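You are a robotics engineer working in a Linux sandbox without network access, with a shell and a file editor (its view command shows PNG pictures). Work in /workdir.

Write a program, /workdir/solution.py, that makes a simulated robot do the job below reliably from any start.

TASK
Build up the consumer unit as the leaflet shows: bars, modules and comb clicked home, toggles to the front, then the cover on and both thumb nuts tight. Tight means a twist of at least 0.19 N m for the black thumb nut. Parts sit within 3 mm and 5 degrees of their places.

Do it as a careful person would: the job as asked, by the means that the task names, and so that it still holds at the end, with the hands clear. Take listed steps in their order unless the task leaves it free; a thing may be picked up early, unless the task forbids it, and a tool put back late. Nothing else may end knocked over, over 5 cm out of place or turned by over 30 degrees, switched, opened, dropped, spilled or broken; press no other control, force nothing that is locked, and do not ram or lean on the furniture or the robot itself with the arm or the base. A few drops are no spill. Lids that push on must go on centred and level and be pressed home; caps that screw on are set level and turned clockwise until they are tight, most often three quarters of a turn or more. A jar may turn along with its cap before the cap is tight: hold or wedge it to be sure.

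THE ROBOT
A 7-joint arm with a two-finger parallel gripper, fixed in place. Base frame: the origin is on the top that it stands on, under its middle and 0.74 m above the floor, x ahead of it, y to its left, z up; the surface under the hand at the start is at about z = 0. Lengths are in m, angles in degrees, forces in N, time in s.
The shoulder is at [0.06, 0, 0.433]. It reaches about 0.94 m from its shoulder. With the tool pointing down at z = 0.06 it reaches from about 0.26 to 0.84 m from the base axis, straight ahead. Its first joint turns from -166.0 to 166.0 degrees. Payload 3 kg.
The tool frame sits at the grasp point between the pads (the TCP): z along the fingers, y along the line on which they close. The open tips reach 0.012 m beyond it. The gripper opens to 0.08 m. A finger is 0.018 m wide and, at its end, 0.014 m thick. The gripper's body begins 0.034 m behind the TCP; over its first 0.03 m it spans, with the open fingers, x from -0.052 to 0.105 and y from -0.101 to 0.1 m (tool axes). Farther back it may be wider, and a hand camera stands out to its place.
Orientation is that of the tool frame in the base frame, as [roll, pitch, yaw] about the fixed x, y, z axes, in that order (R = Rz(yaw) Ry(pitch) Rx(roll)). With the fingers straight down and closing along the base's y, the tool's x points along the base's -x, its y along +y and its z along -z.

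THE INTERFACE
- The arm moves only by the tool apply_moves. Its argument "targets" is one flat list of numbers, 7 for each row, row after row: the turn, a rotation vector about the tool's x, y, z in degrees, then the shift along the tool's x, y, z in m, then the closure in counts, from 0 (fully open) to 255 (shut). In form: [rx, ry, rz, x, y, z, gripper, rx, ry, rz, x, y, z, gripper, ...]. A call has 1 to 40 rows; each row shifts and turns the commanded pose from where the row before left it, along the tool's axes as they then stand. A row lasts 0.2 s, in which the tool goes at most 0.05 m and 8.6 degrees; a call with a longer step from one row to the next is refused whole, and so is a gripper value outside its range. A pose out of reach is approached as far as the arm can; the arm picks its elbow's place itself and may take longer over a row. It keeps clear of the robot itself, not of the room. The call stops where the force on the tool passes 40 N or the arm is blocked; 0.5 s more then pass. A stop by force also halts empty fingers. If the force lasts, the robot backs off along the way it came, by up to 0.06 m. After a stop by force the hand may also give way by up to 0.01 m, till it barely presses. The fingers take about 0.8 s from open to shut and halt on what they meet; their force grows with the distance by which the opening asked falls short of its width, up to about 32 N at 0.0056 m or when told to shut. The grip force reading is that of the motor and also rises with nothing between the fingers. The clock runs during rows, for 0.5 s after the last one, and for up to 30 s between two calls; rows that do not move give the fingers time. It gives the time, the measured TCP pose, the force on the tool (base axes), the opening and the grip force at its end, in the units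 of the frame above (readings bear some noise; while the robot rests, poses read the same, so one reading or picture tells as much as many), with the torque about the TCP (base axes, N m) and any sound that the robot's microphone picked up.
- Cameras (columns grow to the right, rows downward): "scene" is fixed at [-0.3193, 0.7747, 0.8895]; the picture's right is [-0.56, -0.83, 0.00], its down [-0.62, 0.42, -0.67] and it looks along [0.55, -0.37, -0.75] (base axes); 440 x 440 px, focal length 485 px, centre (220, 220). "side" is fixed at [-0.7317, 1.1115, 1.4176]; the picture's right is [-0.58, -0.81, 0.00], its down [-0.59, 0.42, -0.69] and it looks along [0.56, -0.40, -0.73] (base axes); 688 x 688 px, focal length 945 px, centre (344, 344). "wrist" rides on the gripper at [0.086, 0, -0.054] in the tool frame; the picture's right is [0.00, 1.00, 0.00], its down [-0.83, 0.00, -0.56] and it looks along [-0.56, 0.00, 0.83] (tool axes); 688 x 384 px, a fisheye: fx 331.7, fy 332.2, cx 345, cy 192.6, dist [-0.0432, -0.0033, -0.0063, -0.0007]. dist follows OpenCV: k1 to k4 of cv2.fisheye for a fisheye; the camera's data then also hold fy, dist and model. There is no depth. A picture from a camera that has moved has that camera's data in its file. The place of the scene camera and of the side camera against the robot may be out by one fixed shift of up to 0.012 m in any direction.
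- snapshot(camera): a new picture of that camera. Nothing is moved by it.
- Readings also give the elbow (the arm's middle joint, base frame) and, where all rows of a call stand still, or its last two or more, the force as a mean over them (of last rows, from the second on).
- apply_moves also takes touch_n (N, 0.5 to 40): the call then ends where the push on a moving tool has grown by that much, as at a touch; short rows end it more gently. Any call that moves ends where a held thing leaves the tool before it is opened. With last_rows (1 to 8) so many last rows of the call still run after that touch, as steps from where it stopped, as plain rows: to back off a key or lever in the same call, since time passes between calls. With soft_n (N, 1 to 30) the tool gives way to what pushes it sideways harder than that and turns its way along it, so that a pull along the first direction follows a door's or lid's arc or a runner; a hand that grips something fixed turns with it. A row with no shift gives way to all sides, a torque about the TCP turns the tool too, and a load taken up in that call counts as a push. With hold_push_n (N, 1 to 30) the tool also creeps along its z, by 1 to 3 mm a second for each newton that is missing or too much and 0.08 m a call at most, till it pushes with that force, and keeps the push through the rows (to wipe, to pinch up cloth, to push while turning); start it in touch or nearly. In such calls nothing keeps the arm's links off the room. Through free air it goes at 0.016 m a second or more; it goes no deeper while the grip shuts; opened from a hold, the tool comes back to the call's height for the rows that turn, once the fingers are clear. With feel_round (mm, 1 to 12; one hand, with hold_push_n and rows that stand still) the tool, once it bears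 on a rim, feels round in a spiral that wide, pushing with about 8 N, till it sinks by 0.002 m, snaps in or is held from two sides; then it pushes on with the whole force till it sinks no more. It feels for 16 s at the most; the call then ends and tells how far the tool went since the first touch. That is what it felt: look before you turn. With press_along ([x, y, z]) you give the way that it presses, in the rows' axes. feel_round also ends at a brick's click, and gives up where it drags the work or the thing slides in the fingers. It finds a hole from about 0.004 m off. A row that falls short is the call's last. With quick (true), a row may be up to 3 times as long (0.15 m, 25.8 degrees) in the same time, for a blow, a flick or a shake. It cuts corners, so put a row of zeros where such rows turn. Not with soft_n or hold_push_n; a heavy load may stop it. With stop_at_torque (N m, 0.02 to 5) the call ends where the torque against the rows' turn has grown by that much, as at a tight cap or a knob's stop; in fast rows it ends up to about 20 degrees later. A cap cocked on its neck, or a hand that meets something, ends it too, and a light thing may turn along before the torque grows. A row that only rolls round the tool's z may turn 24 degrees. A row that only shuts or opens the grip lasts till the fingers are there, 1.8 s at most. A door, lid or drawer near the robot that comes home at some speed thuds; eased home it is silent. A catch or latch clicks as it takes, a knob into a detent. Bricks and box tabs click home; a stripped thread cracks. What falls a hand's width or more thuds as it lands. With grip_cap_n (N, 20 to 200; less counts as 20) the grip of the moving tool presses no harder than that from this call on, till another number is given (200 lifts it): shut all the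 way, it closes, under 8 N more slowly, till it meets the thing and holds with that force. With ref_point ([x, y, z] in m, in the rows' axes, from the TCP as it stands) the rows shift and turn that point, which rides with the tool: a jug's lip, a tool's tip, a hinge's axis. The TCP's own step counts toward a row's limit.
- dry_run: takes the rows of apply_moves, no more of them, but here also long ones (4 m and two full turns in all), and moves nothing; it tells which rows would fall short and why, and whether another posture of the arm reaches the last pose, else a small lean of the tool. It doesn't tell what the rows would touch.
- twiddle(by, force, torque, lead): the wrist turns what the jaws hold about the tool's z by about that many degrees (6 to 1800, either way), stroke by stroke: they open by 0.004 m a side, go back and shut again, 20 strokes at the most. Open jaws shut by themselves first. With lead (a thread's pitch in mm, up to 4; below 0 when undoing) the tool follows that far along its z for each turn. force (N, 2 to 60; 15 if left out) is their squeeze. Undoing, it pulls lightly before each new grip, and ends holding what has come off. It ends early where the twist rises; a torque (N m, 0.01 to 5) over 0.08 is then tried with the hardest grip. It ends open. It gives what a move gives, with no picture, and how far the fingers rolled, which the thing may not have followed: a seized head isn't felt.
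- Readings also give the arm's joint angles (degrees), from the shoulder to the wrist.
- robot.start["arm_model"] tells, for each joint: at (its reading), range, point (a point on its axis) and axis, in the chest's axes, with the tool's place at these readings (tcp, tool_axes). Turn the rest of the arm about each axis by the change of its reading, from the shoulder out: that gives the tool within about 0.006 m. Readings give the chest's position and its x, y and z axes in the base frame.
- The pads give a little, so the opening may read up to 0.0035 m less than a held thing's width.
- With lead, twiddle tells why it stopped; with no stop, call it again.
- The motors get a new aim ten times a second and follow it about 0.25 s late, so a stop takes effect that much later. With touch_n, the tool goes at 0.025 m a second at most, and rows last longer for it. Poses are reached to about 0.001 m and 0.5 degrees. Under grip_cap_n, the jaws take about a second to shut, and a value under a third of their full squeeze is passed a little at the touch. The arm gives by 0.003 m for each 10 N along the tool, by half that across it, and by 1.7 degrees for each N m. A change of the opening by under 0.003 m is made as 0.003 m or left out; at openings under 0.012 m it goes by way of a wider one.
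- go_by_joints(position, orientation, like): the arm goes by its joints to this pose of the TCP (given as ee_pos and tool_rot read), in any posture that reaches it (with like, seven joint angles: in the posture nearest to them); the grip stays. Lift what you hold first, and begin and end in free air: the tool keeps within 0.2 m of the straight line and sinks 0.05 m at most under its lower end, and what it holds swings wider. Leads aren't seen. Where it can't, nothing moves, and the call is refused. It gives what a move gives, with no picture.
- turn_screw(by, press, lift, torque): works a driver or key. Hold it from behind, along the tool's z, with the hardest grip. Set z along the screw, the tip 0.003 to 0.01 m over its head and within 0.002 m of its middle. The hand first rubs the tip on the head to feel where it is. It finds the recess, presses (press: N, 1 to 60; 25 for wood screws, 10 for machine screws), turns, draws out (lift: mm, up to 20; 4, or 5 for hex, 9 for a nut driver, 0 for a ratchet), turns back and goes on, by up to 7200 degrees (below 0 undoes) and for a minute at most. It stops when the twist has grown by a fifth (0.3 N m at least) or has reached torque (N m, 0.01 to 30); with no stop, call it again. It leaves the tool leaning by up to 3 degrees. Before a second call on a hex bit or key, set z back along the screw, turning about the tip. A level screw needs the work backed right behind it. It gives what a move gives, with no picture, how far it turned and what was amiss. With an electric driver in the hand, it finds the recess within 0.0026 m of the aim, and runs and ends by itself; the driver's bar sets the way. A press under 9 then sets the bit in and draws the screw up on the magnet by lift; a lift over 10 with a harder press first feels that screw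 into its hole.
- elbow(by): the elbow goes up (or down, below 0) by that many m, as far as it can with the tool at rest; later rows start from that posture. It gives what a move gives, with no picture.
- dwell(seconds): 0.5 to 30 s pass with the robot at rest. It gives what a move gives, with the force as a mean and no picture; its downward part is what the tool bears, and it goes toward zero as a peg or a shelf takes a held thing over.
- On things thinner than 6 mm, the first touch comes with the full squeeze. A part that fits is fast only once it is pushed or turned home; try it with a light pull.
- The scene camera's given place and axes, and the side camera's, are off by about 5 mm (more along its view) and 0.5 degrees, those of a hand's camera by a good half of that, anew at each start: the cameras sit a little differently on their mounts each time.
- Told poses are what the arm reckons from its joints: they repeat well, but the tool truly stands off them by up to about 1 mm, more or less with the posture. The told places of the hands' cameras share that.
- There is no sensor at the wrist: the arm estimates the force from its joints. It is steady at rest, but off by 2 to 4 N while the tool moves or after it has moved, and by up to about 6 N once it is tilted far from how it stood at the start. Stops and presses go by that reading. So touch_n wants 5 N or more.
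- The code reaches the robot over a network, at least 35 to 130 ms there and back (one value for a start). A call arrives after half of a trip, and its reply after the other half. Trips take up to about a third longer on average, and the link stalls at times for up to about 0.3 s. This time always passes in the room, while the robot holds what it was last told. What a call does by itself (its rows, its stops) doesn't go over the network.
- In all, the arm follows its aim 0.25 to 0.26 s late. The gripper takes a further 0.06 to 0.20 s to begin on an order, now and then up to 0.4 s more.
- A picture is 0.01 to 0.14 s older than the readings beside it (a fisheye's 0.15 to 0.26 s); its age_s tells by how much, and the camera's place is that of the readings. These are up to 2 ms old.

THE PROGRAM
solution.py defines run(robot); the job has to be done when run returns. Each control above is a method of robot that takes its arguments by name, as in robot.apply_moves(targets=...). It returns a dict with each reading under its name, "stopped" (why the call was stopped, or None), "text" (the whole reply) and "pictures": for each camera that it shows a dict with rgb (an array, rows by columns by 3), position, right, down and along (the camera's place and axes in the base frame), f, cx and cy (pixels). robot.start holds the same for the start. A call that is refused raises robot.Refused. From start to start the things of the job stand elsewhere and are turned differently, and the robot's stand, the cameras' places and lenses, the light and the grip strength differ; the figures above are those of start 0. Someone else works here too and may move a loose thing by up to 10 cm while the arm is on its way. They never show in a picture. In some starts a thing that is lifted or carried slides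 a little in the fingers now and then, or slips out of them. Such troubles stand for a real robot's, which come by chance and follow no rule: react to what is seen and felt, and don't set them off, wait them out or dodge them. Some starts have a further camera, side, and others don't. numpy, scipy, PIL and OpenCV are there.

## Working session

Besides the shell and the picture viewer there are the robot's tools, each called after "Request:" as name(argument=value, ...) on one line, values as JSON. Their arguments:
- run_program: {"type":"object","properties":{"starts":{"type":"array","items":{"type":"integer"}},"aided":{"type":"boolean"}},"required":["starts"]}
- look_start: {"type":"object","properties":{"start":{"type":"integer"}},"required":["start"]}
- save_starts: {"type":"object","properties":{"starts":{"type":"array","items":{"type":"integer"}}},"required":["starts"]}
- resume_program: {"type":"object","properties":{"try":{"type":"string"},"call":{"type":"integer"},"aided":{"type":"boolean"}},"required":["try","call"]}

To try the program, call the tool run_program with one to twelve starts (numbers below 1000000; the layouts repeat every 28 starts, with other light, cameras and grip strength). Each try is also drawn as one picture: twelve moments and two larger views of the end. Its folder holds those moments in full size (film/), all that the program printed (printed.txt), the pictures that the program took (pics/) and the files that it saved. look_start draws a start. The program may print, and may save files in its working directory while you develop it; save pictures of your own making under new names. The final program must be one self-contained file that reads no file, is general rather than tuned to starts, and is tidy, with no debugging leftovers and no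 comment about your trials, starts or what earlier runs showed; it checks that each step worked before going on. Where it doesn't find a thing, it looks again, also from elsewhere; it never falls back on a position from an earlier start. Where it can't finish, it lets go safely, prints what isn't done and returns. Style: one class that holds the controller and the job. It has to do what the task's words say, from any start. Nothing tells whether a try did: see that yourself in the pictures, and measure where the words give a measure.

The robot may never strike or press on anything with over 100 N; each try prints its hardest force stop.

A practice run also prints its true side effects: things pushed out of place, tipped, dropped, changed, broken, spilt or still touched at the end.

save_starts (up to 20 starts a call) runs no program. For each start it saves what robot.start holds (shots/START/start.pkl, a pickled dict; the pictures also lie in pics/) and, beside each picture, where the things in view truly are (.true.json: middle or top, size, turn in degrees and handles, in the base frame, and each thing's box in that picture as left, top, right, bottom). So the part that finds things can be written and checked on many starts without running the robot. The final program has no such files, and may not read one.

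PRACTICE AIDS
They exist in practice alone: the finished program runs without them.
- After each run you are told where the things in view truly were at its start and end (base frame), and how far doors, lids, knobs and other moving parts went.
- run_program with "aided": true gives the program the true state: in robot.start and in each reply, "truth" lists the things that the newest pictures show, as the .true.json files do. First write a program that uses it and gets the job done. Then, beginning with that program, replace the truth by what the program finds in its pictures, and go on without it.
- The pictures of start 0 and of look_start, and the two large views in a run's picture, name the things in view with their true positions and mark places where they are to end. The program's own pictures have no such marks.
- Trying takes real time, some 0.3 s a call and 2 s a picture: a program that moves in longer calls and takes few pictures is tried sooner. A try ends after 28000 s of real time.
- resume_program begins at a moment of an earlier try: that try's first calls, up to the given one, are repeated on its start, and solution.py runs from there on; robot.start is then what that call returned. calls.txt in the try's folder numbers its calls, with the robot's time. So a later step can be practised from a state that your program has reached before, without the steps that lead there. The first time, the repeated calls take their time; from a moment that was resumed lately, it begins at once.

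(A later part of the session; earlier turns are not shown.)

```bash
cd /workdir && ls dev runs | head -100 && wc -l dev/p*.py && cat dev/p5_job.py | sed -n 1,420p
```

```text
dev:
__pycache__
ba.py
base.py
build.py
c.py
cam.py
cands.pkl
ch.py
cover.py
dbg.py
devsol.py
ed.py
exp.py
fall.py
fe.py
fitgeo.py
geo.py
kin.py
meas.py
mem.sh
n.sh
nutmap.py
off.py
p1_geo.py
p2_vis.py
p2b_find.py
p3_path.py
p4_kinds.py
p5_job.py
refind.py
sum.py
tool.py
tr.py
unit.json
unit2.json
vis.py
vw.py

runs:
002_start1
004_start0
005_start4
006_start0
007_start12
008_start12
009_start12
010_start12
011_start12
012_start12
013_start12
014_start0
014_start19
015_start0
015_start1
015_start2
015_start3
015_start4
015_start5
015_start6
015_start7
015_start8
015_start9
016_start12
017_start12
018_start0
018_start12
018_start19
018_start2
019_start0
020_start1
020_start12
021_start1
022_start1
023_start0
023_start10
023_start18
023_start2
024_start0
024_start10
024_start19
024_start2
025_start28
025_start29
025_start30
025_start31
025_start32
025_start33
025_start34
025_start35
025_start36
025_start37
025_start38
025_start47
026_start28
027_start28
027_start29
027_start34
027_start35
027_start38
  274 dev/p1_geo.py
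  126 dev/p2_vis.py
  237 dev/p2b_find.py
  115 dev/p3_path.py
  141 dev/p4_kinds.py
  858 dev/p5_job.py
 1751 total
class Stuck(RuntimeError):
    """The hand does not get to a pose."""


class Blocked(RuntimeError):
    """No grip on a thing is free."""


class Job:
    """Controls the arm and does the job.  A step that fails raises RuntimeError and is tried anew."""

    def __init__(self, robot):
        self.robot, self.reading, self.closure = robot, robot.start, 0
        self.wood, self.mount, self.spots = None, np.eye(4), []
        names = sorted(["unit", "leaflet"] + [name for name, _ in STEPS], key=list(KINDS).index)
        self.things = [Record(name=name, kind=KINDS[name], shape=KINDS[name].shape, rest=KINDS[name].rests[0],
                              T=None, known=False, views=[], in_hand=None, stages=[]) for name in names]
        self.unit, self.cover, self.leaflet = self.things[:3]
        self.held, self.lost, self.aim, self.misses, self.looks = None, None, None, [], {}

    # ------------------------------------------------------------ moving

    @property
    def tool(self):
        angles = Rotation.from_euler("xyz", self.reading["tool_rot"], degrees=True)
        return pose(self.reading["ee_pos"], angles.as_matrix())

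    @property
    def gap(self):
        return self.reading["finger_gap"]

    def send(self, rows, **options):
        """Runs the rows; tells whether all of them ran."""
        for piece in pieces(rows, 40):
            self.reading = self.robot.apply_moves(targets=np.ravel(piece).tolist(), **options)
            self.check_hold()
            if self.reading["stopped"] or any(key.startswith("out of reach") for key in self.reading):
                note("   stopped:", (self.reading["stopped"] or str([v for k, v in self.reading.items() if "reach" in k]))[:110], self.reading["wrist_force"]) if "as was asked" not in str(self.reading["stopped"]) else 0  #DBG
                return False
        return True

    def still(self, count):
        return [[0] * 6 + [self.closure]] * count

    def check_hold(self):
        if self.held:
            self.held.T = self.tool @ self.held.in_hand
            if self.gap < self.held.width - 0.006:
                self.lost, self.held = self.held, None
                self.lost.rest, self.lost.known = ASKEW, False
                raise RuntimeError(f"the {self.lost.name} is no longer in the hand")

    def follow(self, poses, step=0.04, **options):
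        """Goes along the poses, and makes up for what the arm lags or gives at the end."""
        for poses in (poses, poses[-1:]):
            ran = self.send(rows_along([self.tool] + poses, self.closure, step) + self.still(2), **options)
            distance, angle = difference(self.tool, poses[-1])
            if not ran or distance < 0.0025 and angle < 1.5 or distance > 0.03:
                break
        if distance > 0.005 or angle > 3:
            raise Stuck(f"the hand stopped {distance * 1000:.0f} mm and {angle:.0f} degrees short")

    def set_gap(self, gap):
        self.closure = closure_for(gap)
        self.send(self.still(1))

    def bodies(self, *without):
        """What stands on the table, as (shape, pose); the robot's own stand comes first."""
        bodies = [(STAND, np.eye(4))]
        for thing in self.things:
            if thing.known and not any(thing is other for other in without + (self.held,)):
                bodies.append((thing.shape, thing.T))
                if thing.name == "leaflet":
                    bodies.append((LEAFLET_FOOT, thing.T @ pose(axes=turn(30, X))))
        return bodies

    def loose_things(self):
        return [thing for thing in self.things if thing.kind.grips and thing.known]

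    def small_parts(self):
        return [thing for thing in self.loose_things() if thing is not self.cover]

    def load(self, gap=None):
        """What moves with the tool, as (shape, pose in the tool frame)."""
        hand = [(hand_shape(round(self.gap if gap is None else gap, 3)), np.eye(4))]
        return hand + [(self.held.shape, self.held.in_hand)] if self.held else hand

    def wrist_room(self, T):
        """How far the wrist stays from the leaflet, the one thing that stands as high, at a tool pose."""
        if not self.leaflet.known:
            return 1.0
        wrist = apply(inv(self.leaflet.T), [SHOULDER + wrist_at(T)])
        return gap_to_shape(self.leaflet.shape, wrist, 1.0) - WRIST_RADIUS

    def reaches(self, T):
        return within_reach(T) and self.wrist_room(T) > 0

    def route(self, goal):
        """The lowest clear way to a pose, as a list of legs."""
        start, load, bodies = self.tool, self.load(), self.bodies()
        needed = min(room(load, T, bodies, 0.015) for T in (start, goal)) - 0.002
        at_wrist = min(0, self.wrist_room(start), self.wrist_room(goal)) - 0.01
        near = norm((goal - start)[:2, 3]) < 0.05 and difference(start, goal)[1] < 30
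        for extra in [None] * int(near) + [0.0, 0.025, 0.07, 0.14, 0.22]:
            if extra is None:
                legs = [line(start, goal)]
            else:
                a, b = (lifted(load, T, TRAVEL_HEIGHT + extra) for T in (start, goal))
                over = [eased(T) for T in arc(a, b)]
                legs = [list(leg) for leg in np.array_split(over, len(over) // 16 + 1)]
                legs[0] = line(start, a) + line(a, eased(a)) + legs[0]
                if not alike_poses(over[-1], goal, 0.001, 1):
                    legs.append(line(over[-1], b) + line(b, goal))
            if all(room(load, T, bodies, 0.015) >= needed and self.wrist_room(T) >= at_wrist
                   for leg in legs for T in leg):
                return legs
        raise Stuck("there is no clear way for the hand")

    def raise_elbow(self):
        """Brings the elbow back on top; left alone it swings out sideways as the arm turns."""
        side = turn(bearing(wrist_at(self.tool))) @ Y
        if abs((self.reading["elbow"] - SHOULDER) @ side) > 0.035:
            self.reading = self.robot.elbow(by=0.3)
            self.check_hold()

    def move(self, goal):
        """Goes to a pose through free air."""
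        self.raise_elbow()
        for leg in self.route(goal):
            self.follow(leg)
            self.raise_elbow()

    def can_follow(self, poses):
        rows = rows_along([self.tool] + poses, self.closure, 0.2, 45)
        reply = self.robot.dry_run(targets=np.ravel(rows[:40]).tolist())
        note("   dry:", reply["text"][:300].replace("\n", " | ")) if reply.get("would fall short") else 0  #DBG
        return not reply.get("would fall short")

    def rise(self, height):
        """Goes up out of the things to a height, as far as the arm can."""
        if self.tool[2, 3] < 0.13:
            way = self.way_out(self.tool, self.load(), self.bodies(), 0) or [shifted(self.tool, 0.1 * UP)]
            self.send(rows_along([self.tool] + way, self.closure, 0.02))
        top = eased(shifted(self.tool, max(0, height - self.tool[2, 3]) * UP))
        self.send(rows_along([self.tool, top], self.closure, 0.025))

    def straighten_arm(self):
        """Brings the arm back to its plain posture when the elbow or the wrist has wound up."""
        for radius, height, by_joints in ((0.45, 0.25, False), (0.45, 0.38, True), (0.55, 0.45, True)):
            joints = self.reading["joint angles"]
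            if abs(joints[2]) < 60 and abs(joints[4]) < 90:
                return
            self.rise(0.17)
            _, azimuth, _, heading, _, _ = to_polar(self.tool)
            azimuth, heading = np.clip(azimuth, -80, 80), np.clip(heading, -90, 180)
            T = from_polar(radius, azimuth, height, heading)
            note("straightening", joints, self.reading["joint angles"], flat(self.tool))  #DBG
            with suppress(Stuck):
                self.move(T)
            if by_joints:
                with suppress(self.robot.Refused):
                    self.reading = self.robot.go_by_joints(
                        position=T[:3, 3].tolist(), like=[azimuth, -10, 0, 140, 0, 50, -heading],
                        orientation=Rotation.from_matrix(T[:3, :3]).as_euler("xyz", degrees=True).tolist())
                self.check_hold()
            note("straightened", self.reading["joint angles"], self.reading["stopped"])  #DBG

    # ------------------------------------------------------------ seeing

    def photograph(self):
        picture = self.robot.snapshot(camera="wrist")["pictures"]["wrist"]
        return picture, [(hand_shape(round(self.gap + 0.002, 3)), self.tool)]

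    def look(self):
        picture, hand = self.photograph()
        return make_view(picture, self.wood, self.mount, hand)

    def survey(self):
        """Pictures of the whole table."""
        shots = []
        for azimuth, heading in SURVEY:
            self.straighten_arm()
            self.move(from_polar(0.47, azimuth, 0.36, heading))
            shots.append(self.photograph())
        self.wood = table_colour([picture for picture, _ in shots])
        return [make_view(picture, self.wood, self.mount, hand) for picture, hand in shots]

    def look_round(self, place):
        """Pictures of the table round a place, from three sides."""
        radius, azimuth = to_polar(pose(place))[:2]
        views = []
        for heading in (-90, 0, 90) if radius > 0.35 else (-90, 90, 170):
            aim = place - 0.07 * turn(azimuth + heading) @ X
            reach, turned = to_polar(pose(aim))[:2]
            self.straighten_arm()
            self.move(from_polar(np.clip(reach, 0.37, 0.62), np.clip(turned, -100, 100), 0.31, heading))
            views.append(self.look())
        return views

    def candidates(self, thing, views, region, rest, starts):
        """Poses of a thing in a rest that suit the colours, as (score, pose, rest)."""
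        key = thing.name, len(thing.shape.paint)
        if key not in self.looks:
            self.looks[key] = make_looks(thing.shape)
        looks, level = self.looks[key], rest is not ASKEW
        poses = likely_poses(looks, thing.kind.key, views, region, rest.T)
        if thing.T is not None and rest is thing.rest:
            starts = starts + [thing.T]
        for _, T in poses[:1]:
            axes = T[:3, :3].T if not level else [UP] * (len(thing.kind.turns) == 1)
            starts = starts + [reversed_pose(thing.shape, T, axis) for axis in axes]
        poses += [climb(looks, T, views, 0.003, level) for T in starts]
        return [(score, T, rest) for score, T in poses]

    def credit(self, thing, T):
        """How credible a fallen thing's pose is (0 to 1): it is not afloat, nor sunk into anything heavy."""
        alone = [(thing.shape, np.eye(4))]
        afloat = max(0, room(alone, T, self.bodies(thing)))
        sunk = min(0, room(alone, T, self.bodies(thing, *self.small_parts())))
        return 1 / (1 + (afloat / 0.008) ** 2 + (sunk / 0.003) ** 2)

    def search(self, thing, views, region, fallen):
        """The best match for a thing in a region, as (merit, pose, rest)."""
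        others, fits = self.bodies(thing), [(0, None, None)]
        for rests in [thing.kind.rests, [ASKEW]][:1 + bool(thing.kind.grips)] if fallen else [[thing.rest]]:
            level, tried = rests[0] is not ASKEW, []
            starts, spread = ([], (5, 5, 0, 0, 0, 4)) if level else ([T for _, T, _ in fits[1:]], (6, 6, 6, 8, 8, 8))
            for view in views:
                hide(view, others, not level)
            found = [one for rest in rests for one in self.candidates(thing, views, region, rest, starts)]
            found.sort(key=lambda one: -one[0])
            for score, T, rest in found:
                if score > 0.6 * found[0][0] and not any(alike(thing, T, other, 0.004, 8) for other in tried):
                    tried.append(T)
                    T, quality, visible = settle(thing.shape, T, views, others, spread)
                    if fallen and thing.kind.grips:
                        quality *= self.credit(thing, T) * min(1, 2 * visible) * (1 if level else 0.9)
                    fits.append((quality * np.sqrt(score), T, rest))
        note("  search", thing.name, [(round(float(f[0]), 2), flat(f[1]), round(np.degrees(np.arccos(min(1, f[1][2, 2])))), f[2].rank) for f in sorted(fits[1:], key=lambda f: -f[0])[:3]])  #DBG
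        return max(fits, key=lambda fit: fit[0])

    def locate(self, thing, views, reach=None, fallen=False, sure=SURE):
        """Updates a thing's pose, within reach of where it was or anywhere.  Gives the merit, 0 if it does not show."""
        region = TABLE if reach is None else middle(thing.shape, thing.T)[:2] + [[-reach], [reach]]
        merit, T, rest = self.search(thing, views, region, fallen)
        if merit < sure:
            return 0
        if thing.kind.round:
            T[:3, :3] = upright(T[:3, 2]).T
        if thing is self.unit:
            T = max(T, reversed_pose(thing.shape, T),
                    key=lambda U: paint_share(views, PAINT["label"], apply(U, LABEL)).mean())
        thing.T, thing.rest, thing.known = T, rest, True
        return merit

    def find_again(self, thing):
        """Looks for a thing in any pose: round its last place, and if in doubt on the whole table."""
        sightings = []
        for everywhere in (thing.T is None, True):
            if everywhere:
                merit, T, rest = self.search(thing, self.survey(), TABLE, True)
                if not merit:
                    break
                thing.T, thing.rest = T, rest
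            thing.known = False
            views = self.look_round(middle(thing.shape, thing.T))
            merit = self.locate(thing, views, 0.2, fallen=True)
            if merit:
                sightings.append((merit, thing.T, thing.rest, views))
            if merit > 2 * SURE:
                break
        thing.known = bool(sightings)
        if not thing.known:
            raise RuntimeError(f"the {thing.name} is nowhere to be seen")
        _, thing.T, thing.rest, thing.views = max(sightings, key=lambda sighting: sighting[0])
        self.check_neighbours(thing, thing.views)

    def is_gone(self, thing, views):
        """Whether the views show a thing's place without it."""
        match, visible = colour_match(thing.shape, thing.T, views, self.bodies(thing))
        note("  gone", thing.name, round(match, 2), round(visible, 2)) if visible > 0.6 and match < 0.15 else 0  #DBG
        return visible > 0.6 and match < 0.15

    def check_neighbours(self, thing, views):
        """Follows a thing's neighbours where they were nudged, and looks for those that are gone."""
        place = middle(thing.shape, thing.T)
        for other in self.loose_things():
            if other is thing or norm(middle(other.shape, other.T) - place) > 0.15:
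                continue
            if self.is_gone(other, views):
                with suppress(RuntimeError):
                    self.find_again(other)
            elif len(views) > 1 and other.rest is not ASKEW:
                self.locate(other, views, 0.05, sure=2 * SURE)

    def find_everything(self):
        """Finds the things, and learns from the unit how the camera sits on its mount."""
        views = self.survey()
        if not self.locate(self.unit, views):
            self.find_again(self.unit)
        self.locate(self.cover, views)
        self.leaflet.T = self.unit.T @ shifted(self.leaflet.rest.T, 0.25 * Y)
        self.locate(self.leaflet, views, 0.25)
        close = []
        for x, y, heading in ROUND_THE_UNIT:
            T = self.unit.T @ tool_down([x, y, 0.16], heading)
            if within_reach(T) and room(self.load(), T, self.bodies()) > 0.015:
                self.straighten_arm()
                with suppress(Stuck):
                    self.move(T)
                close.append(self.look())
        self.unit.T, support = fit_edges(self.unit.shape, self.unit.T, close, self.bodies(self.unit),
                                         (10, 10, 0, 0, 0, 3), (7, 5, 3, 2, 1.5, 1, 0.8), calibrate=True)
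        if support < 0.25:
            raise RuntimeError("the unit does not match its pictures")
        self.mount = inv(close[0].told) @ close[0].T
        note("mount", six(self.mount), "unit", flat(self.unit.T), round(support, 2), len(close))  #DBG
        for view in views:
            view.T, view.masks = view.told @ self.mount, {}
        for thing in self.things[1:]:
            self.locate(thing, views + close)
        self.map_table(views)

    def map_table(self, views):
        """Notes the places within easy reach, each with its distance from the table's edge and from clutter."""
        grid = np.stack(np.meshgrid(*(np.arange(lo, hi, 0.01) for lo, hi in TABLE.T), [0]), -1)[:, :, 0]
        for view in views:
            hide(view, self.bodies(), behind=True)
        wood = cv2.medianBlur(np.uint8(100 * paint_share(views, PAINT["wood"], grid)), 7)
        inland = cv2.distanceTransform(np.uint8(wood > 68), cv2.DIST_L2, 5) / 100
        self.spots = [(spot, width) for spot, width in zip(grid[::4, ::4].reshape(-1, 3), inland[::4, ::4].flat)
                      if width > 0.06 and 0.3 < norm((spot - SHOULDER)[:2]) < 0.62]

    def review(self, thing):
        """Takes a close look at a thing and its neighbours; tells whether it is still there."""
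        view, place = self.look(), middle(thing.shape, thing.T)
        if thing.views:
            there = (not self.is_gone(thing, [view]) and self.locate(thing, [view] + thing.views, 0.06, fallen=True)
                     and norm(middle(thing.shape, thing.T) - place) < 0.015)
        else:
            there = self.locate(thing, [view], 0.06, sure=2 * SURE)
        if there:
            self.check_neighbours(thing, [view])
        return there

    # ------------------------------------------------------------ planning

    def way_out(self, T, load, bodies, sideways):
        """A clear way from a pose up into free air that first goes at least so far sideways."""
        groups = [([part], group, room([part], T, group, margin, False) - 0.001)
                  for part in load for group, margin in ((bodies[:1], 0.012), (bodies[1:], 0.003))]
        starts = [] if sideways else [0.02 * UP, -0.02 * T[:3, 2], 0.02 * (X + UP)]
        starts += [length * turn(angle) @ outward(T) + 0.003 * UP
                   for length in (0.03, 0.06, 0.09) if length >= sideways for angle in (0, 45, -45, 90, -90)]
        lift = max(0.06, 0.11 - T[2, 3])
        for first, spread in product(starts, (0.6, 0) if stretch(shifted(T, lift * UP)) < 0.25 else (0, 0.6)):
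            near = shifted(T, first)
            far = shifted(near, (lift - first[2]) * (UP + spread * outward(T)))
            way = [near, far, eased(lifted(load, far, TRAVEL_HEIGHT))]
            poses = (P for A, B in zip([T] + way, way) for P in line(A, B, 0.01))
            if all(map(self.reaches, way)) and all(room(part, P, group, needed, False) >= needed
                                                   for P in poses for part, group, needed in groups):
                return way
        return None

    def seat_for(self, thing, goal, grip):
        """The thing's pose in the unit that suits a grip best, with its cost, if the hand fits there."""
        options = []
        for angle in thing.kind.turns:
            seat = goal @ pose(axes=turn(angle))
            T = seat @ grip
            cost = (1 - np.cos(np.radians(bearing(-T[:2, 0]) - thing.kind.heading))) / 2
            options.append((cost, seat))
        for cost, seat in sorted(options, key=lambda o: o[0]):
            T = self.unit.T @ seat @ grip
            if within_reach(T, 8) and within_reach(shifted(T, 0.1 * UP), 8):
                return cost, seat
        return np.inf, None

    def free_spots(self, thing):
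        """Places with bare table round them; the roomy ones near the thing come first."""
        size, bodies, spots = norm(np.ptp(thing.shape.bounds, axis=0)[:2]) / 2, self.bodies(thing), []
        for spot, inland in self.spots:
            free = min(gap_to_shape(shape, apply(inv(T), [spot + 0.01 * UP]), 1.0) for shape, T in bodies)
            spare = min(free - 0.025, inland - 0.06) - size
            if spare > 0:
                awkward = 2 * max(0, abs(norm((spot - SHOULDER)[:2]) - 0.45) - 0.08)
                spots.append((norm(spot - middle(thing.shape, thing.T)) - 6 * min(spare, 0.05) + awkward, spot))
        return [spot for _, spot in sorted(spots, key=lambda s: s[0])]

    def at_ease(self, T, width, bodies):
        """Whether the hand has room at T and over it, and the arm has some reach to spare."""
        hand = self.load(width + 0.016)[:1]
        return (within_reach(T, 15, 0.03) and not strained(T) and abs(bearing(wrist_at(T)) + 10) < 100
                and not self.misgivings(T)
                and all(self.wrist_room(P) > 0.03 and room(hand, P, bodies, 0.01, False) >= 0.01
                        for P in (T, shifted(T, 0.1 * UP))))

    def misgivings(self, T):
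        """A cost for a tool pose that is like those at which a step has failed."""
        return sum(3 * (T[:3, 2] @ miss[:3, 2] > 0.97) + (T[:3, 0] @ miss[:3, 0] > 0.8)
                   for miss in self.misses if norm((T - miss)[:3, 3]) < 0.015)

    def stages(self, thing, rest):
        """Frames on the table in which a thing in this rest can be taken on to the next stage."""
        bodies = self.bodies(thing)
        frames = (pose(spot, self.unit.T[:3, :3] @ turn(angle))
                  for spot in self.free_spots(thing) for angle in (0, 45, -45, 90, -90, 135, -135, 180))
        return list(islice((F for F in frames if not any(alike_poses(F, used, 0.05, 10) for used in thing.stages)
                            and any(self.at_ease(F @ T, width, bodies) for T, width in exits(thing.kind, rest))), 64))

    def stage_for(self, thing, tool, width, frames, ways):
        """A pose on the table for a gripped thing, in one of these ways; frames keeps the stages found so far."""
        bodies = self.bodies(thing)
        for rest, T, _ in ways:
            if id(rest) not in frames:
                frames[id(rest)] = self.stages(thing, rest)
            for F in frames[id(rest)]:
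                if self.at_ease(F @ T @ tool, width, bodies):
                    return Record(T=F @ T, frame=F, rest=rest)
```

```bash
cd /workdir && sed -n 420,860p dev/p5_job.py
```

```text
                    return Record(T=F @ T, frame=F, rest=rest)
        return None

    def grip_options(self, thing, goal):
        """The grips on a thing that are within reach, the best first."""
        options, hand, stand = [], hand_shape(0.04), self.bodies()[:1]
        for grip, T, rise in grips_at(thing.kind, thing.T):
            if not self.reaches(T):
                continue
            seats = grip.seats and rise < 0.001 and goal is not None
            (cost, seat), ways = self.seat_for(thing, goal, grip.T) if seats else (0, None), []
            if seat is None:
                ways = list(islice(rests_for(thing.kind, inv(thing.T) @ T, grip.width), 2))
                ways = [way for way in ways if way[0].rank == ways[0][0].rank]
                if not ways:
                    continue
                cost = 5 + 3 * ways[0][0].rank + ways[0][2] / 20
            _, _, _, heading, *lean = to_polar(T)
            cost += 60 * (rise - clearance(hand, T, stand, 0.006)) + grip.cost
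            cost += norm(lean) / 40 + abs(heading - 45) / 400 + abs(T[2, 1])
            cost += 40 * max(0, 0.29 - stretch(T)) + 20 * max(0, stretch(T) - 0.69)
            cost += 8 * strained(T) + self.misgivings(T)
            cost -= self.aim is not None and alike_poses(T, self.aim, 0.008, 4)
            options.append(Record(cost=cost, T=T, width=grip.width, seat=seat, ways=ways))
        return sorted(options, key=lambda option: option.cost)

    def opening_for(self, thing, T, width, margin):
        """An opening with which the hand fits round a thing at T, if there is one."""
        stand, *others = self.bodies(thing)
        for gap in (width + 0.016, width + 0.005 + margin):
            hand = self.load(gap)
            if (fits_round(thing.kind, inv(thing.T) @ T, gap) and room(hand, T, others, margin, False) >= margin
                    and room(hand, shifted(T, 0.012 * X), [stand]) > 0):
                return gap
        return None

    def plans(self, thing, goal):
        """Ways to take a thing: so that it can be fitted at the goal, or else put down in a better place."""
        frames = {}
        for margin, option in product((0.003, 0.0005), self.grip_options(thing, goal)):
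            T, width = option.T, option.width
            gap, in_hand = self.opening_for(thing, T, width, margin), inv(T) @ thing.T
            stage = gap and self.stage_for(thing, inv(in_hand), width, frames, option.ways)
            if not gap or option.ways and not stage:
                continue
            for sideways in (0, 0.03, 0.09):
                down = self.way_out(T, self.load(gap), self.bodies(), sideways)
                up = down and self.way_out(T, self.load(width) + [(thing.shape, in_hand)], self.bodies(thing), sideways)
                if not up:
                    break
                yield Record(**vars(option), gap=gap, stage=stage, top=down[2], above=down[1],
                             way_down=[down[1], down[0], T], way_up=up)

    def plan(self, thing, goal):
        """The best way to take a thing that the arm can follow, if there is one."""
        for plan in islice(self.plans(thing, goal), 60):
            near = alike_poses(self.tool, plan.above, 0.04, 30)
            way_in = [] if near else arc(self.tool, plan.top)[::-3][::-1]
            if self.can_follow(way_in + plan.way_down + plan.way_up):
                note("  plan", thing.name, round(plan.cost, 2), to_polar(plan.T).round(2), round(plan.gap, 3), "seat" if plan.stage is None else flat(plan.stage.T), (plan.way_down[-2] - plan.T)[:3, 3] * 1e3, (plan.way_up[0] - plan.T)[:3, 3] * 1e3)  #DBG
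                return plan
        return None

    # ------------------------------------------------------------ handling

    def approach(self, thing, goal):
        """Brings the open hand over a thing and takes a close look; gives the plan for taking it."""
        above = None
        for _ in range(7):
            plan = self.plan(thing, goal)
            if plan is None:
                raise Blocked(f"the hand cannot get at the {thing.name}")
            self.aim = plan.T
            if above is not None and alike_poses(above, plan.above, 0.012, 16):
                return plan
            self.closure, above = closure_for(plan.gap), plan.above
            if not alike_poses(self.tool, above, 0.04, 30):
                self.move(plan.top)
            self.follow([above])
            if not self.review(thing):
                self.find_again(thing)
                above = None
        raise RuntimeError(f"the {thing.name} does not stay in sight")

    def grasp(self, thing, goal):
        plan = self.approach(thing, goal)
        self.set_gap(plan.gap)
        self.follow(plan.way_down, 0.015, touch_n=12)
        self.set_gap(0)
        if abs(self.gap - plan.width) > 0.004:
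            raise RuntimeError(f"the fingers closed to {self.gap * 1000:.0f} mm on the {thing.name}")
        thing.in_hand, thing.width, self.held = inv(self.tool) @ thing.T, self.gap, thing
        thing.in_hand[1, 3], thing.views, self.aim = (inv(plan.T) @ thing.T)[1, 3], [], None
        return plan

    def take(self, thing, goal):
        plan = self.grasp(thing, goal)
        self.follow(plan.way_up, 0.025)
        self.straighten_arm()
        return plan

    def fit_in_hand(self, view):
        """Measures how the held thing sits between the pads; it may have slid or swung there."""
        thing, tool, bodies = self.held, self.tool, self.bodies()
        starts = [pose([x, 0, z], turn(a, Y)) for x, z, a in product((0, -0.008, 0.008), (0, 0.008), (0, -15, 15, -30, 30))]
        fits = []
        for start in starts:
            T, quality, _ = settle(thing.shape, tool @ start @ thing.in_hand, [view], bodies, (4, 0.5, 4, 1, 6, 1), tool)
            fits.append((T, quality - 0.05 * bool(fits)))
            if fits[0][1] > 0.5:
                break
        thing.T, quality = max(fits, key=lambda fit: fit[1])
        note("   in hand", six(thing.in_hand @ inv(inv(tool) @ thing.T)), round(quality, 2), round(fits[0][1], 2) if len(fits) > 1 else "")  #DBG
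        thing.in_hand = inv(tool) @ thing.T

    def let_go(self):
        """Takes the push off, opens the fingers and lifts them clear."""
        give = 0.0003 * self.reading["wrist_force"][2]
        if give > 0.002:
            self.send(rows_along([self.tool, shifted(self.tool, (give - 0.001) * UP)], self.closure))
        self.held = None
        self.set_gap(self.gap + 0.012)
        self.follow([shifted(self.tool, 0.05 * UP)], 0.025)

    def put_down(self, stage):
        """Stands the held thing on the table, to be taken anew."""
        thing = self.held
        self.aim = stage.T @ inv(thing.in_hand)
        self.move(shifted(self.aim, 0.03 * UP))
        self.fit_in_hand(self.look())
        T = stage.T @ inv(thing.in_hand)
        T = lifted(self.load(), T if alike_poses(T, self.aim, 0.02, 15) else self.aim, 0)
        self.follow([shifted(T, 0.01 * UP)], 0.015)
        self.send(rows_along([self.tool, shifted(T, -0.002 * UP)], self.closure, 0.002), touch_n=6)
        self.let_go()
        thing.T, thing.rest, self.aim = stage.T, stage.rest, None
        thing.stages.append(stage.frame)

    def set_aside(self, thing):
        """Moves a thing to a place with room round it."""
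        self.put_down(self.take(thing, None).stage)

    def drags(self, thing):
        """Ways to draw a thing to where it can be taken: the way down onto it, and the shift."""
        hand, bodies, alone = self.load(0), self.bodies(thing), [(thing.shape, np.eye(4))]
        grips = [(T, grip.width) for grip, T, rise in grips_at(thing.kind, thing.T) if T[2, 2] < -0.997]
        needed = room(alone, thing.T, bodies, 0.003, False) - 0.001
        touches = []
        for (roll, pitch), heading in product(DRAG_LEANS, range(0, 360, 20)):
            T = tool_down(middle(thing.shape, thing.T), heading) @ pose(axes=turn(1, [roll, pitch, 0]))
            while room(hand, T, [(thing.shape, thing.T)]) < 0:
                T = shifted(T, 0.002 * UP)
            if self.reaches(T) and not self.misgivings(T) and room(hand, T, bodies, 0.004) >= 0.004:
                touches.append(T)
        for length, angle in product((0.03, 0.06, 0.1, 0.15, 0.22, 0.3), range(0, 360, 15)):
            shift = length * self.unit.T[:3, :3] @ turn(angle) @ X
            steps = np.linspace(0, 1, int(length * 200))[1:, None] * shift
            if (any(norm(spot - middle(thing.shape, thing.T) - shift) < inland - 0.05 for spot, inland in self.spots)
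                    and all(room(alone, shifted(thing.T, s), bodies, 0.003, False) >= needed for s in steps)
                    and any(self.at_ease(shifted(T, shift), width, bodies) for T, width in grips)):
                for T in touches:
                    if self.reaches(shifted(T, shift)) and all(room(hand, shifted(T, s), bodies, 0.004) > 0.003 for s in steps[::2]):
                        way = self.way_out(T, hand, self.bodies(), 0)
                        if way:
                            yield way[::-1] + [T], shift

    def drag(self, thing):
        """Draws a thing into the open with the shut fingertips pressed on it; tells whether there was a way."""
        for way, shift in islice(self.drags(thing), 20):
            if self.can_follow(arc(self.tool, way[0])[::-3][::-1] + way + [shifted(way[-1], shift)]):
                note("  drag", thing.name, to_polar(way[-1]), shift * 1e3, flat(thing.T))  #DBG
                self.closure, self.aim = 255, way[-1]
                self.move(way[0])
                self.follow(way[1:-1] + [shifted(way[-1], 0.005 * UP)], 0.015, touch_n=12)
                self.send(rows_along([self.tool, shifted(way[-1], -0.006 * UP)], 255, 0.001), touch_n=6)
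                self.send(rows_along([self.tool, shifted(self.tool, shift)], 255, 0.006), hold_push_n=8)
                self.rise(0.17)
                self.aim = None
                self.find_again(thing)
                return True
        return False

    def make_room(self, thing):
        """Sets aside the nearest neighbour of a thing that can be taken, or else draws the thing away."""
        def distance(other):
            return clearance(thing.shape, thing.T, [(other.shape, other.T)], 0.08)

        for other in sorted(self.small_parts(), key=distance):
            if other is not thing and distance(other) < 0.08 and self.plan(other, None):
                return self.set_aside(other)
        self.drag(thing)

    def bring_out_nuts(self):
        """Sets aside the nuts that could not be taken from above with the cover on."""
        cover = self.cover
        for nut in [thing for thing in self.loose_things() if thing.name == "thumb nut"]:
            on_table, cover.T = cover.T, self.unit.T @ place_of(STEPS[-3])
            later = self.plan(nut, place_of(STEPS[-1]))
            cover.T = on_table
            if (later is None or later.seat is None) and self.plan(nut, None):
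                self.set_aside(nut)

    def fetch(self, thing, goal):
        """Takes a thing so that it can be fitted; gives its pose in the unit."""
        for _ in range(6):
            plan = self.take(thing, goal)
            if plan.seat is not None:
                return plan.seat
            self.put_down(plan.stage)
        raise RuntimeError(f"no grip suits the {thing.name}")

    def unit_near(self, view, seat, part):
        """The unit's pose as this view shows it round a seat, free of the arm's own errors."""
        frame = pose(apply(self.unit.T, seat[:3, 3]))
        return fit_edges(self.unit.shape, self.unit.T, [view], self.bodies(self.unit) + part,
                         (1, 1, 0.7, 0.15, 0.15, 0.3), (2, 1.2, 0.8), frame)[0]

    def come_over(self, seat):
        """Brings the held thing high over its seat, and makes sure of the unit's place."""
        thing, unit = self.held, self.unit
        for _ in range(3):
            self.move(unit.T @ shifted(seat, UP * (thing.kind.hover + 0.06)) @ inv(thing.in_hand))
            view = self.look()
            self.fit_in_hand(view)
            others = self.bodies(unit) + [(thing.shape, thing.T)]
            T, quality, _ = settle(unit.shape, unit.T, [view], others, (3, 3, 0, 0, 0, 1))
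            note("   unit", six(inv(unit.T) @ T), round(quality, 2))  #DBG
            if quality > 0.35:
                unit.T = T
                return
            self.find_again(unit)
        raise RuntimeError("the unit does not match its pictures")

    def line_up(self, seat):
        """Brings the held thing right over its seat; gives the seat's pose as last seen."""
        self.come_over(seat)
        thing, seen, share = self.held, self.unit.T, 1
        hover, foot = shifted(seat, thing.kind.hover * UP), thing.shape.corners[thing.shape.corners[:, 2] < 0.001]
        for _ in range(6):
            goal = seen @ hover @ inv(thing.in_hand)
            lowered = shifted(goal, (0.004 * thing.kind.round - thing.kind.hover) * UP)
            if goal[2, 2] > -np.cos(np.radians(15)) or room(self.load()[:1], lowered, self.bodies()) < 0:
                raise RuntimeError(f"the {thing.name} has slid too far in the fingers")
            self.follow([between(self.tool, goal, share)], 0.015)
            view = self.look()
            self.fit_in_hand(view)
            seen = self.unit_near(view, seat, [(thing.shape, thing.T)])
            error = inv(seen @ hover) @ thing.T
            miss = np.abs(apply(error, foot) - foot)[:, :2].max()
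            note("   error", six(error), round(miss * 1000, 2), "unit", six(inv(self.unit.T) @ seen))  #DBG
            if miss < thing.kind.play:
                break
            share = 0.7 if miss < 0.002 else 1
        return seen @ seat

    def lower(self, target, force, beyond=0.003, step=0.002):
        """Lowers the held thing till it bears with this force; gives its height over the target."""
        end = shifted(self.tool, -((self.held.T - target)[2, 3] + beyond) * UP)
        self.send(rows_along([self.tool, end], self.closure, step), touch_n=force)
        note("   lowered", six(inv(target) @ self.held.T), self.reading["wrist_force"], self.reading.get("heard"))  #DBG
        return (self.held.T - target)[2, 3]

    def clicked(self):
        return any(sound in str(self.reading.get("heard")) for sound in ("snap", "click"))

    def press(self, target):
        """Presses on the held thing, harder and harder; tells whether it clicked."""
        if not self.clicked():
            self.lower(target, 26, 0.008, 0.001)
        for feel in ({}, dict(feel_round=2)):
            if not self.clicked():
                self.send(self.still(8), hold_push_n=30, **feel)
                note("   pressed", feel, flat(self.tool), self.reading["wrist_force"], self.reading.get("heard"))  #DBG
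        return self.clicked()

    def click_in(self, seat):
        """Presses the held thing home."""
        for _ in range(3):
            target = self.line_up(seat)
            if self.lower(target, 8) > 0.007:
                self.send(self.still(6), hold_push_n=8, feel_round=2)
                note("   felt", six(inv(target) @ self.held.T), self.reading["stopped"])  #DBG
            if (self.held.T - target)[2, 3] < 0.007 and self.press(target):
                return self.let_go()
            self.follow([shifted(self.tool, 0.03 * UP)], 0.01)
        raise RuntimeError(f"the {self.held.name} does not click home")

    def put_cover_on(self, seat):
        for _ in range(3):
            target = self.line_up(seat)
            if self.lower(target, 6) > 0.004:
                self.send(self.still(8), hold_push_n=10, feel_round=4)
                note("   felt", six(inv(target) @ self.held.T), self.reading["stopped"])  #DBG
            if self.lower(target, 8) < 0.004:
                return self.let_go()
            self.follow([shifted(self.tool, 0.04 * UP)], 0.01)
        raise RuntimeError("the cover does not go over its studs")

    def screw_on(self, seat):
        """Pushes and turns the held nut down its stud till it cannot fall off, and tightens it."""
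        for _ in range(3):
            target = self.line_up(seat)
            self.lower(target, 6)
            self.send(self.still(6), hold_push_n=8, feel_round=3)
            note("   felt", six(inv(target) @ self.held.T), self.reading["stopped"], self.reading["wrist_force"])  #DBG
            roll = np.clip(to_polar(self.tool)[3] + 110, 0, 200)
            self.send([[0, 0, roll / 25, 0, 0, 0, self.closure]] * 25, hold_push_n=6)
            note("   rolled", roll, six(inv(target) @ self.held.T), self.reading["stopped"], self.reading["wrist_force"])  #DBG
            if (self.held.T - target)[2, 3] < 0.009:
                return self.tighten(target)
            self.follow([shifted(self.tool, 0.03 * UP)], 0.01)
        raise RuntimeError("the thumb nut does not go onto its stud")

    def tighten(self, target):
        """Turns the nut between the fingers till the twist has risen twice in a row."""
        self.held, stops = None, 0
        self.set_gap(self.gap + 0.014)
        for _ in range(8):
            self.follow(arc(self.tool, tool_down(target[:3, 3] + 0.017 * UP, bearing(outward(target)) + 90)), 0.01)
            self.reading = self.robot.twiddle(by=900, force=30, torque=TIGHT, lead=1.0)
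            note("   twiddle", self.reading["stopped"], self.reading["fingers rolled"], (self.tool - target)[:3, 3] * 1e3, to_polar(self.tool)[3:], self.gap, self.reading["joint angles"])  #DBG
            if self.gap < 0.02:
                break
            self.closure = closure_for(self.gap)
            stops = stops + 1 if "torque" in str(self.reading["stopped"]) else 0
            if stops == 2:
                return self.follow([shifted(self.tool, 0.05 * UP)], 0.025)
        raise RuntimeError("the thumb nut does not get tight")

    def finish_in_place(self, thing, seat):
        """Presses home or tightens a thing that already sits in its place."""
        self.grasp(thing, seat)
        if thing.name == "thumb nut":
            return self.tighten(self.unit.T @ seat)
        if thing.name != "cover":
            self.press(self.unit.T @ seat)
        self.let_go()

    def check_seated(self, thing, seat):
        """Makes sure that a part sits in its place; from then on it counts as a part of the unit."""
        view = self.look()
        seen = self.unit_near(view, seat, [(thing.shape, self.unit.T @ seat)])
        others = self.bodies(thing, self.unit) + [(self.unit.shape, seen)]
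        thing.T, quality, _ = settle(thing.shape, seen @ seat, [view], others, (2, 2, 2, 2, 2, 2))
        note("   seated", six(inv(seen @ seat) @ thing.T), round(quality, 2))  #DBG
        if quality < 0.25 or not alike(thing, thing.T, seen @ seat, 0.004, 5):
            raise RuntimeError(f"the {thing.name} does not sit in its place")
        self.unit.shape = joined(self.unit.shape, thing.shape, seat[:3, 3])
        self.things = [other for other in self.things if other is not thing]

    # ------------------------------------------------------------ the job

    def back_off(self):
        """Gets the hand out of whatever it was doing; what it holds goes back on the table."""
        if not self.held:
            self.set_gap(min(0.08, self.gap + 0.012))
        self.rise(0.17)
        self.straighten_arm()
        if self.held:
            thing = self.held
            self.fit_in_hand(self.look())
            tool = inv(thing.in_hand)
            stage = self.stage_for(thing, tool, thing.width, {}, rests_for(thing.kind, tool, thing.width, -0.008))
            if stage is None:
                raise RuntimeError(f"there is no place for the {thing.name}")
            self.put_down(stage)

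    def leave(self):
        """Ends with an empty hand, clear of everything."""
        with suppress(RuntimeError):
            self.back_off()
        if self.held:
            down = rows_along([self.tool, shifted(self.tool, -self.tool[2, 3] * UP)], self.closure, 0.01)
            with suppress(RuntimeError):
                self.send(down, touch_n=6)
                self.let_go()
        self.rise(0.25)

    def seat_under(self, thing, goal):
        """The thing's pose in the unit, if it sits at its goal already."""
        slack = 0.004 * UP if thing.name == "thumb nut" else 0
        seats = (goal @ pose(axes=turn(angle)) for angle in thing.kind.turns)
        return next((seat for seat in seats
                     if alike_poses(thing.T, shifted(self.unit.T @ seat, slack), 0.003 + norm(slack), 10)), None)

    def fit(self, step):
        name, goal = step[0], place_of(step)
        install = {"cover": self.put_cover_on, "thumb nut": self.screw_on}.get(name, self.click_in)
        thing = min((thing for thing in self.things if thing.name == name),
                    key=lambda t: abs(stretch(tool_down(t.T[:3, 3], 0)) - 0.5) if t.known else np.inf)
        trouble = None
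        for attempt in range(ATTEMPTS):
            note("==", step, attempt, self.reading["time_s"], self.reading["joint angles"]); checkpoint(self)  #DBG
            try:
                if trouble:
                    self.back_off()
                self.straighten_arm()
                if self.lost and self.lost is not thing:
                    with suppress(RuntimeError):
                        self.find_again(self.lost)
                self.lost = None
                if trouble or not thing.known:
                    self.find_again(thing)
                seat = self.seat_under(thing, goal)
                if seat is not None:
                    self.finish_in_place(thing, seat)
                else:
                    if isinstance(trouble, Blocked) and not self.plan(thing, goal):
                        self.make_room(thing)
                    if name == "cover" and attempt < 3:
                        self.bring_out_nuts()
                    seat = self.fetch(thing, goal)
                    install(seat)
                return self.check_seated(thing, seat)
            except RuntimeError as error:
                trouble = error
                if self.aim is not None:
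                    self.misses, self.aim = self.misses + [self.aim], None
                print(f"Setback: {trouble}.")
                note("SETBACK", trouble)  #DBG
        raise RuntimeError(f"the {name} could not be fitted")

    def run(self):
        steps = list(STEPS)
        try:
            self.find_everything()
            while steps:
                self.fit(steps[0])
                steps.pop(0)
        except (RuntimeError, self.robot.Refused) as trouble:
            print(f"Stopped: {trouble}. Not fitted: {', '.join(name for name, _ in steps)}.")
            note("STOPPED", trouble)  #DBG
        else:
            print("The consumer unit is built up.")
        self.leave()


def run(robot):
    Job(robot).run()
```

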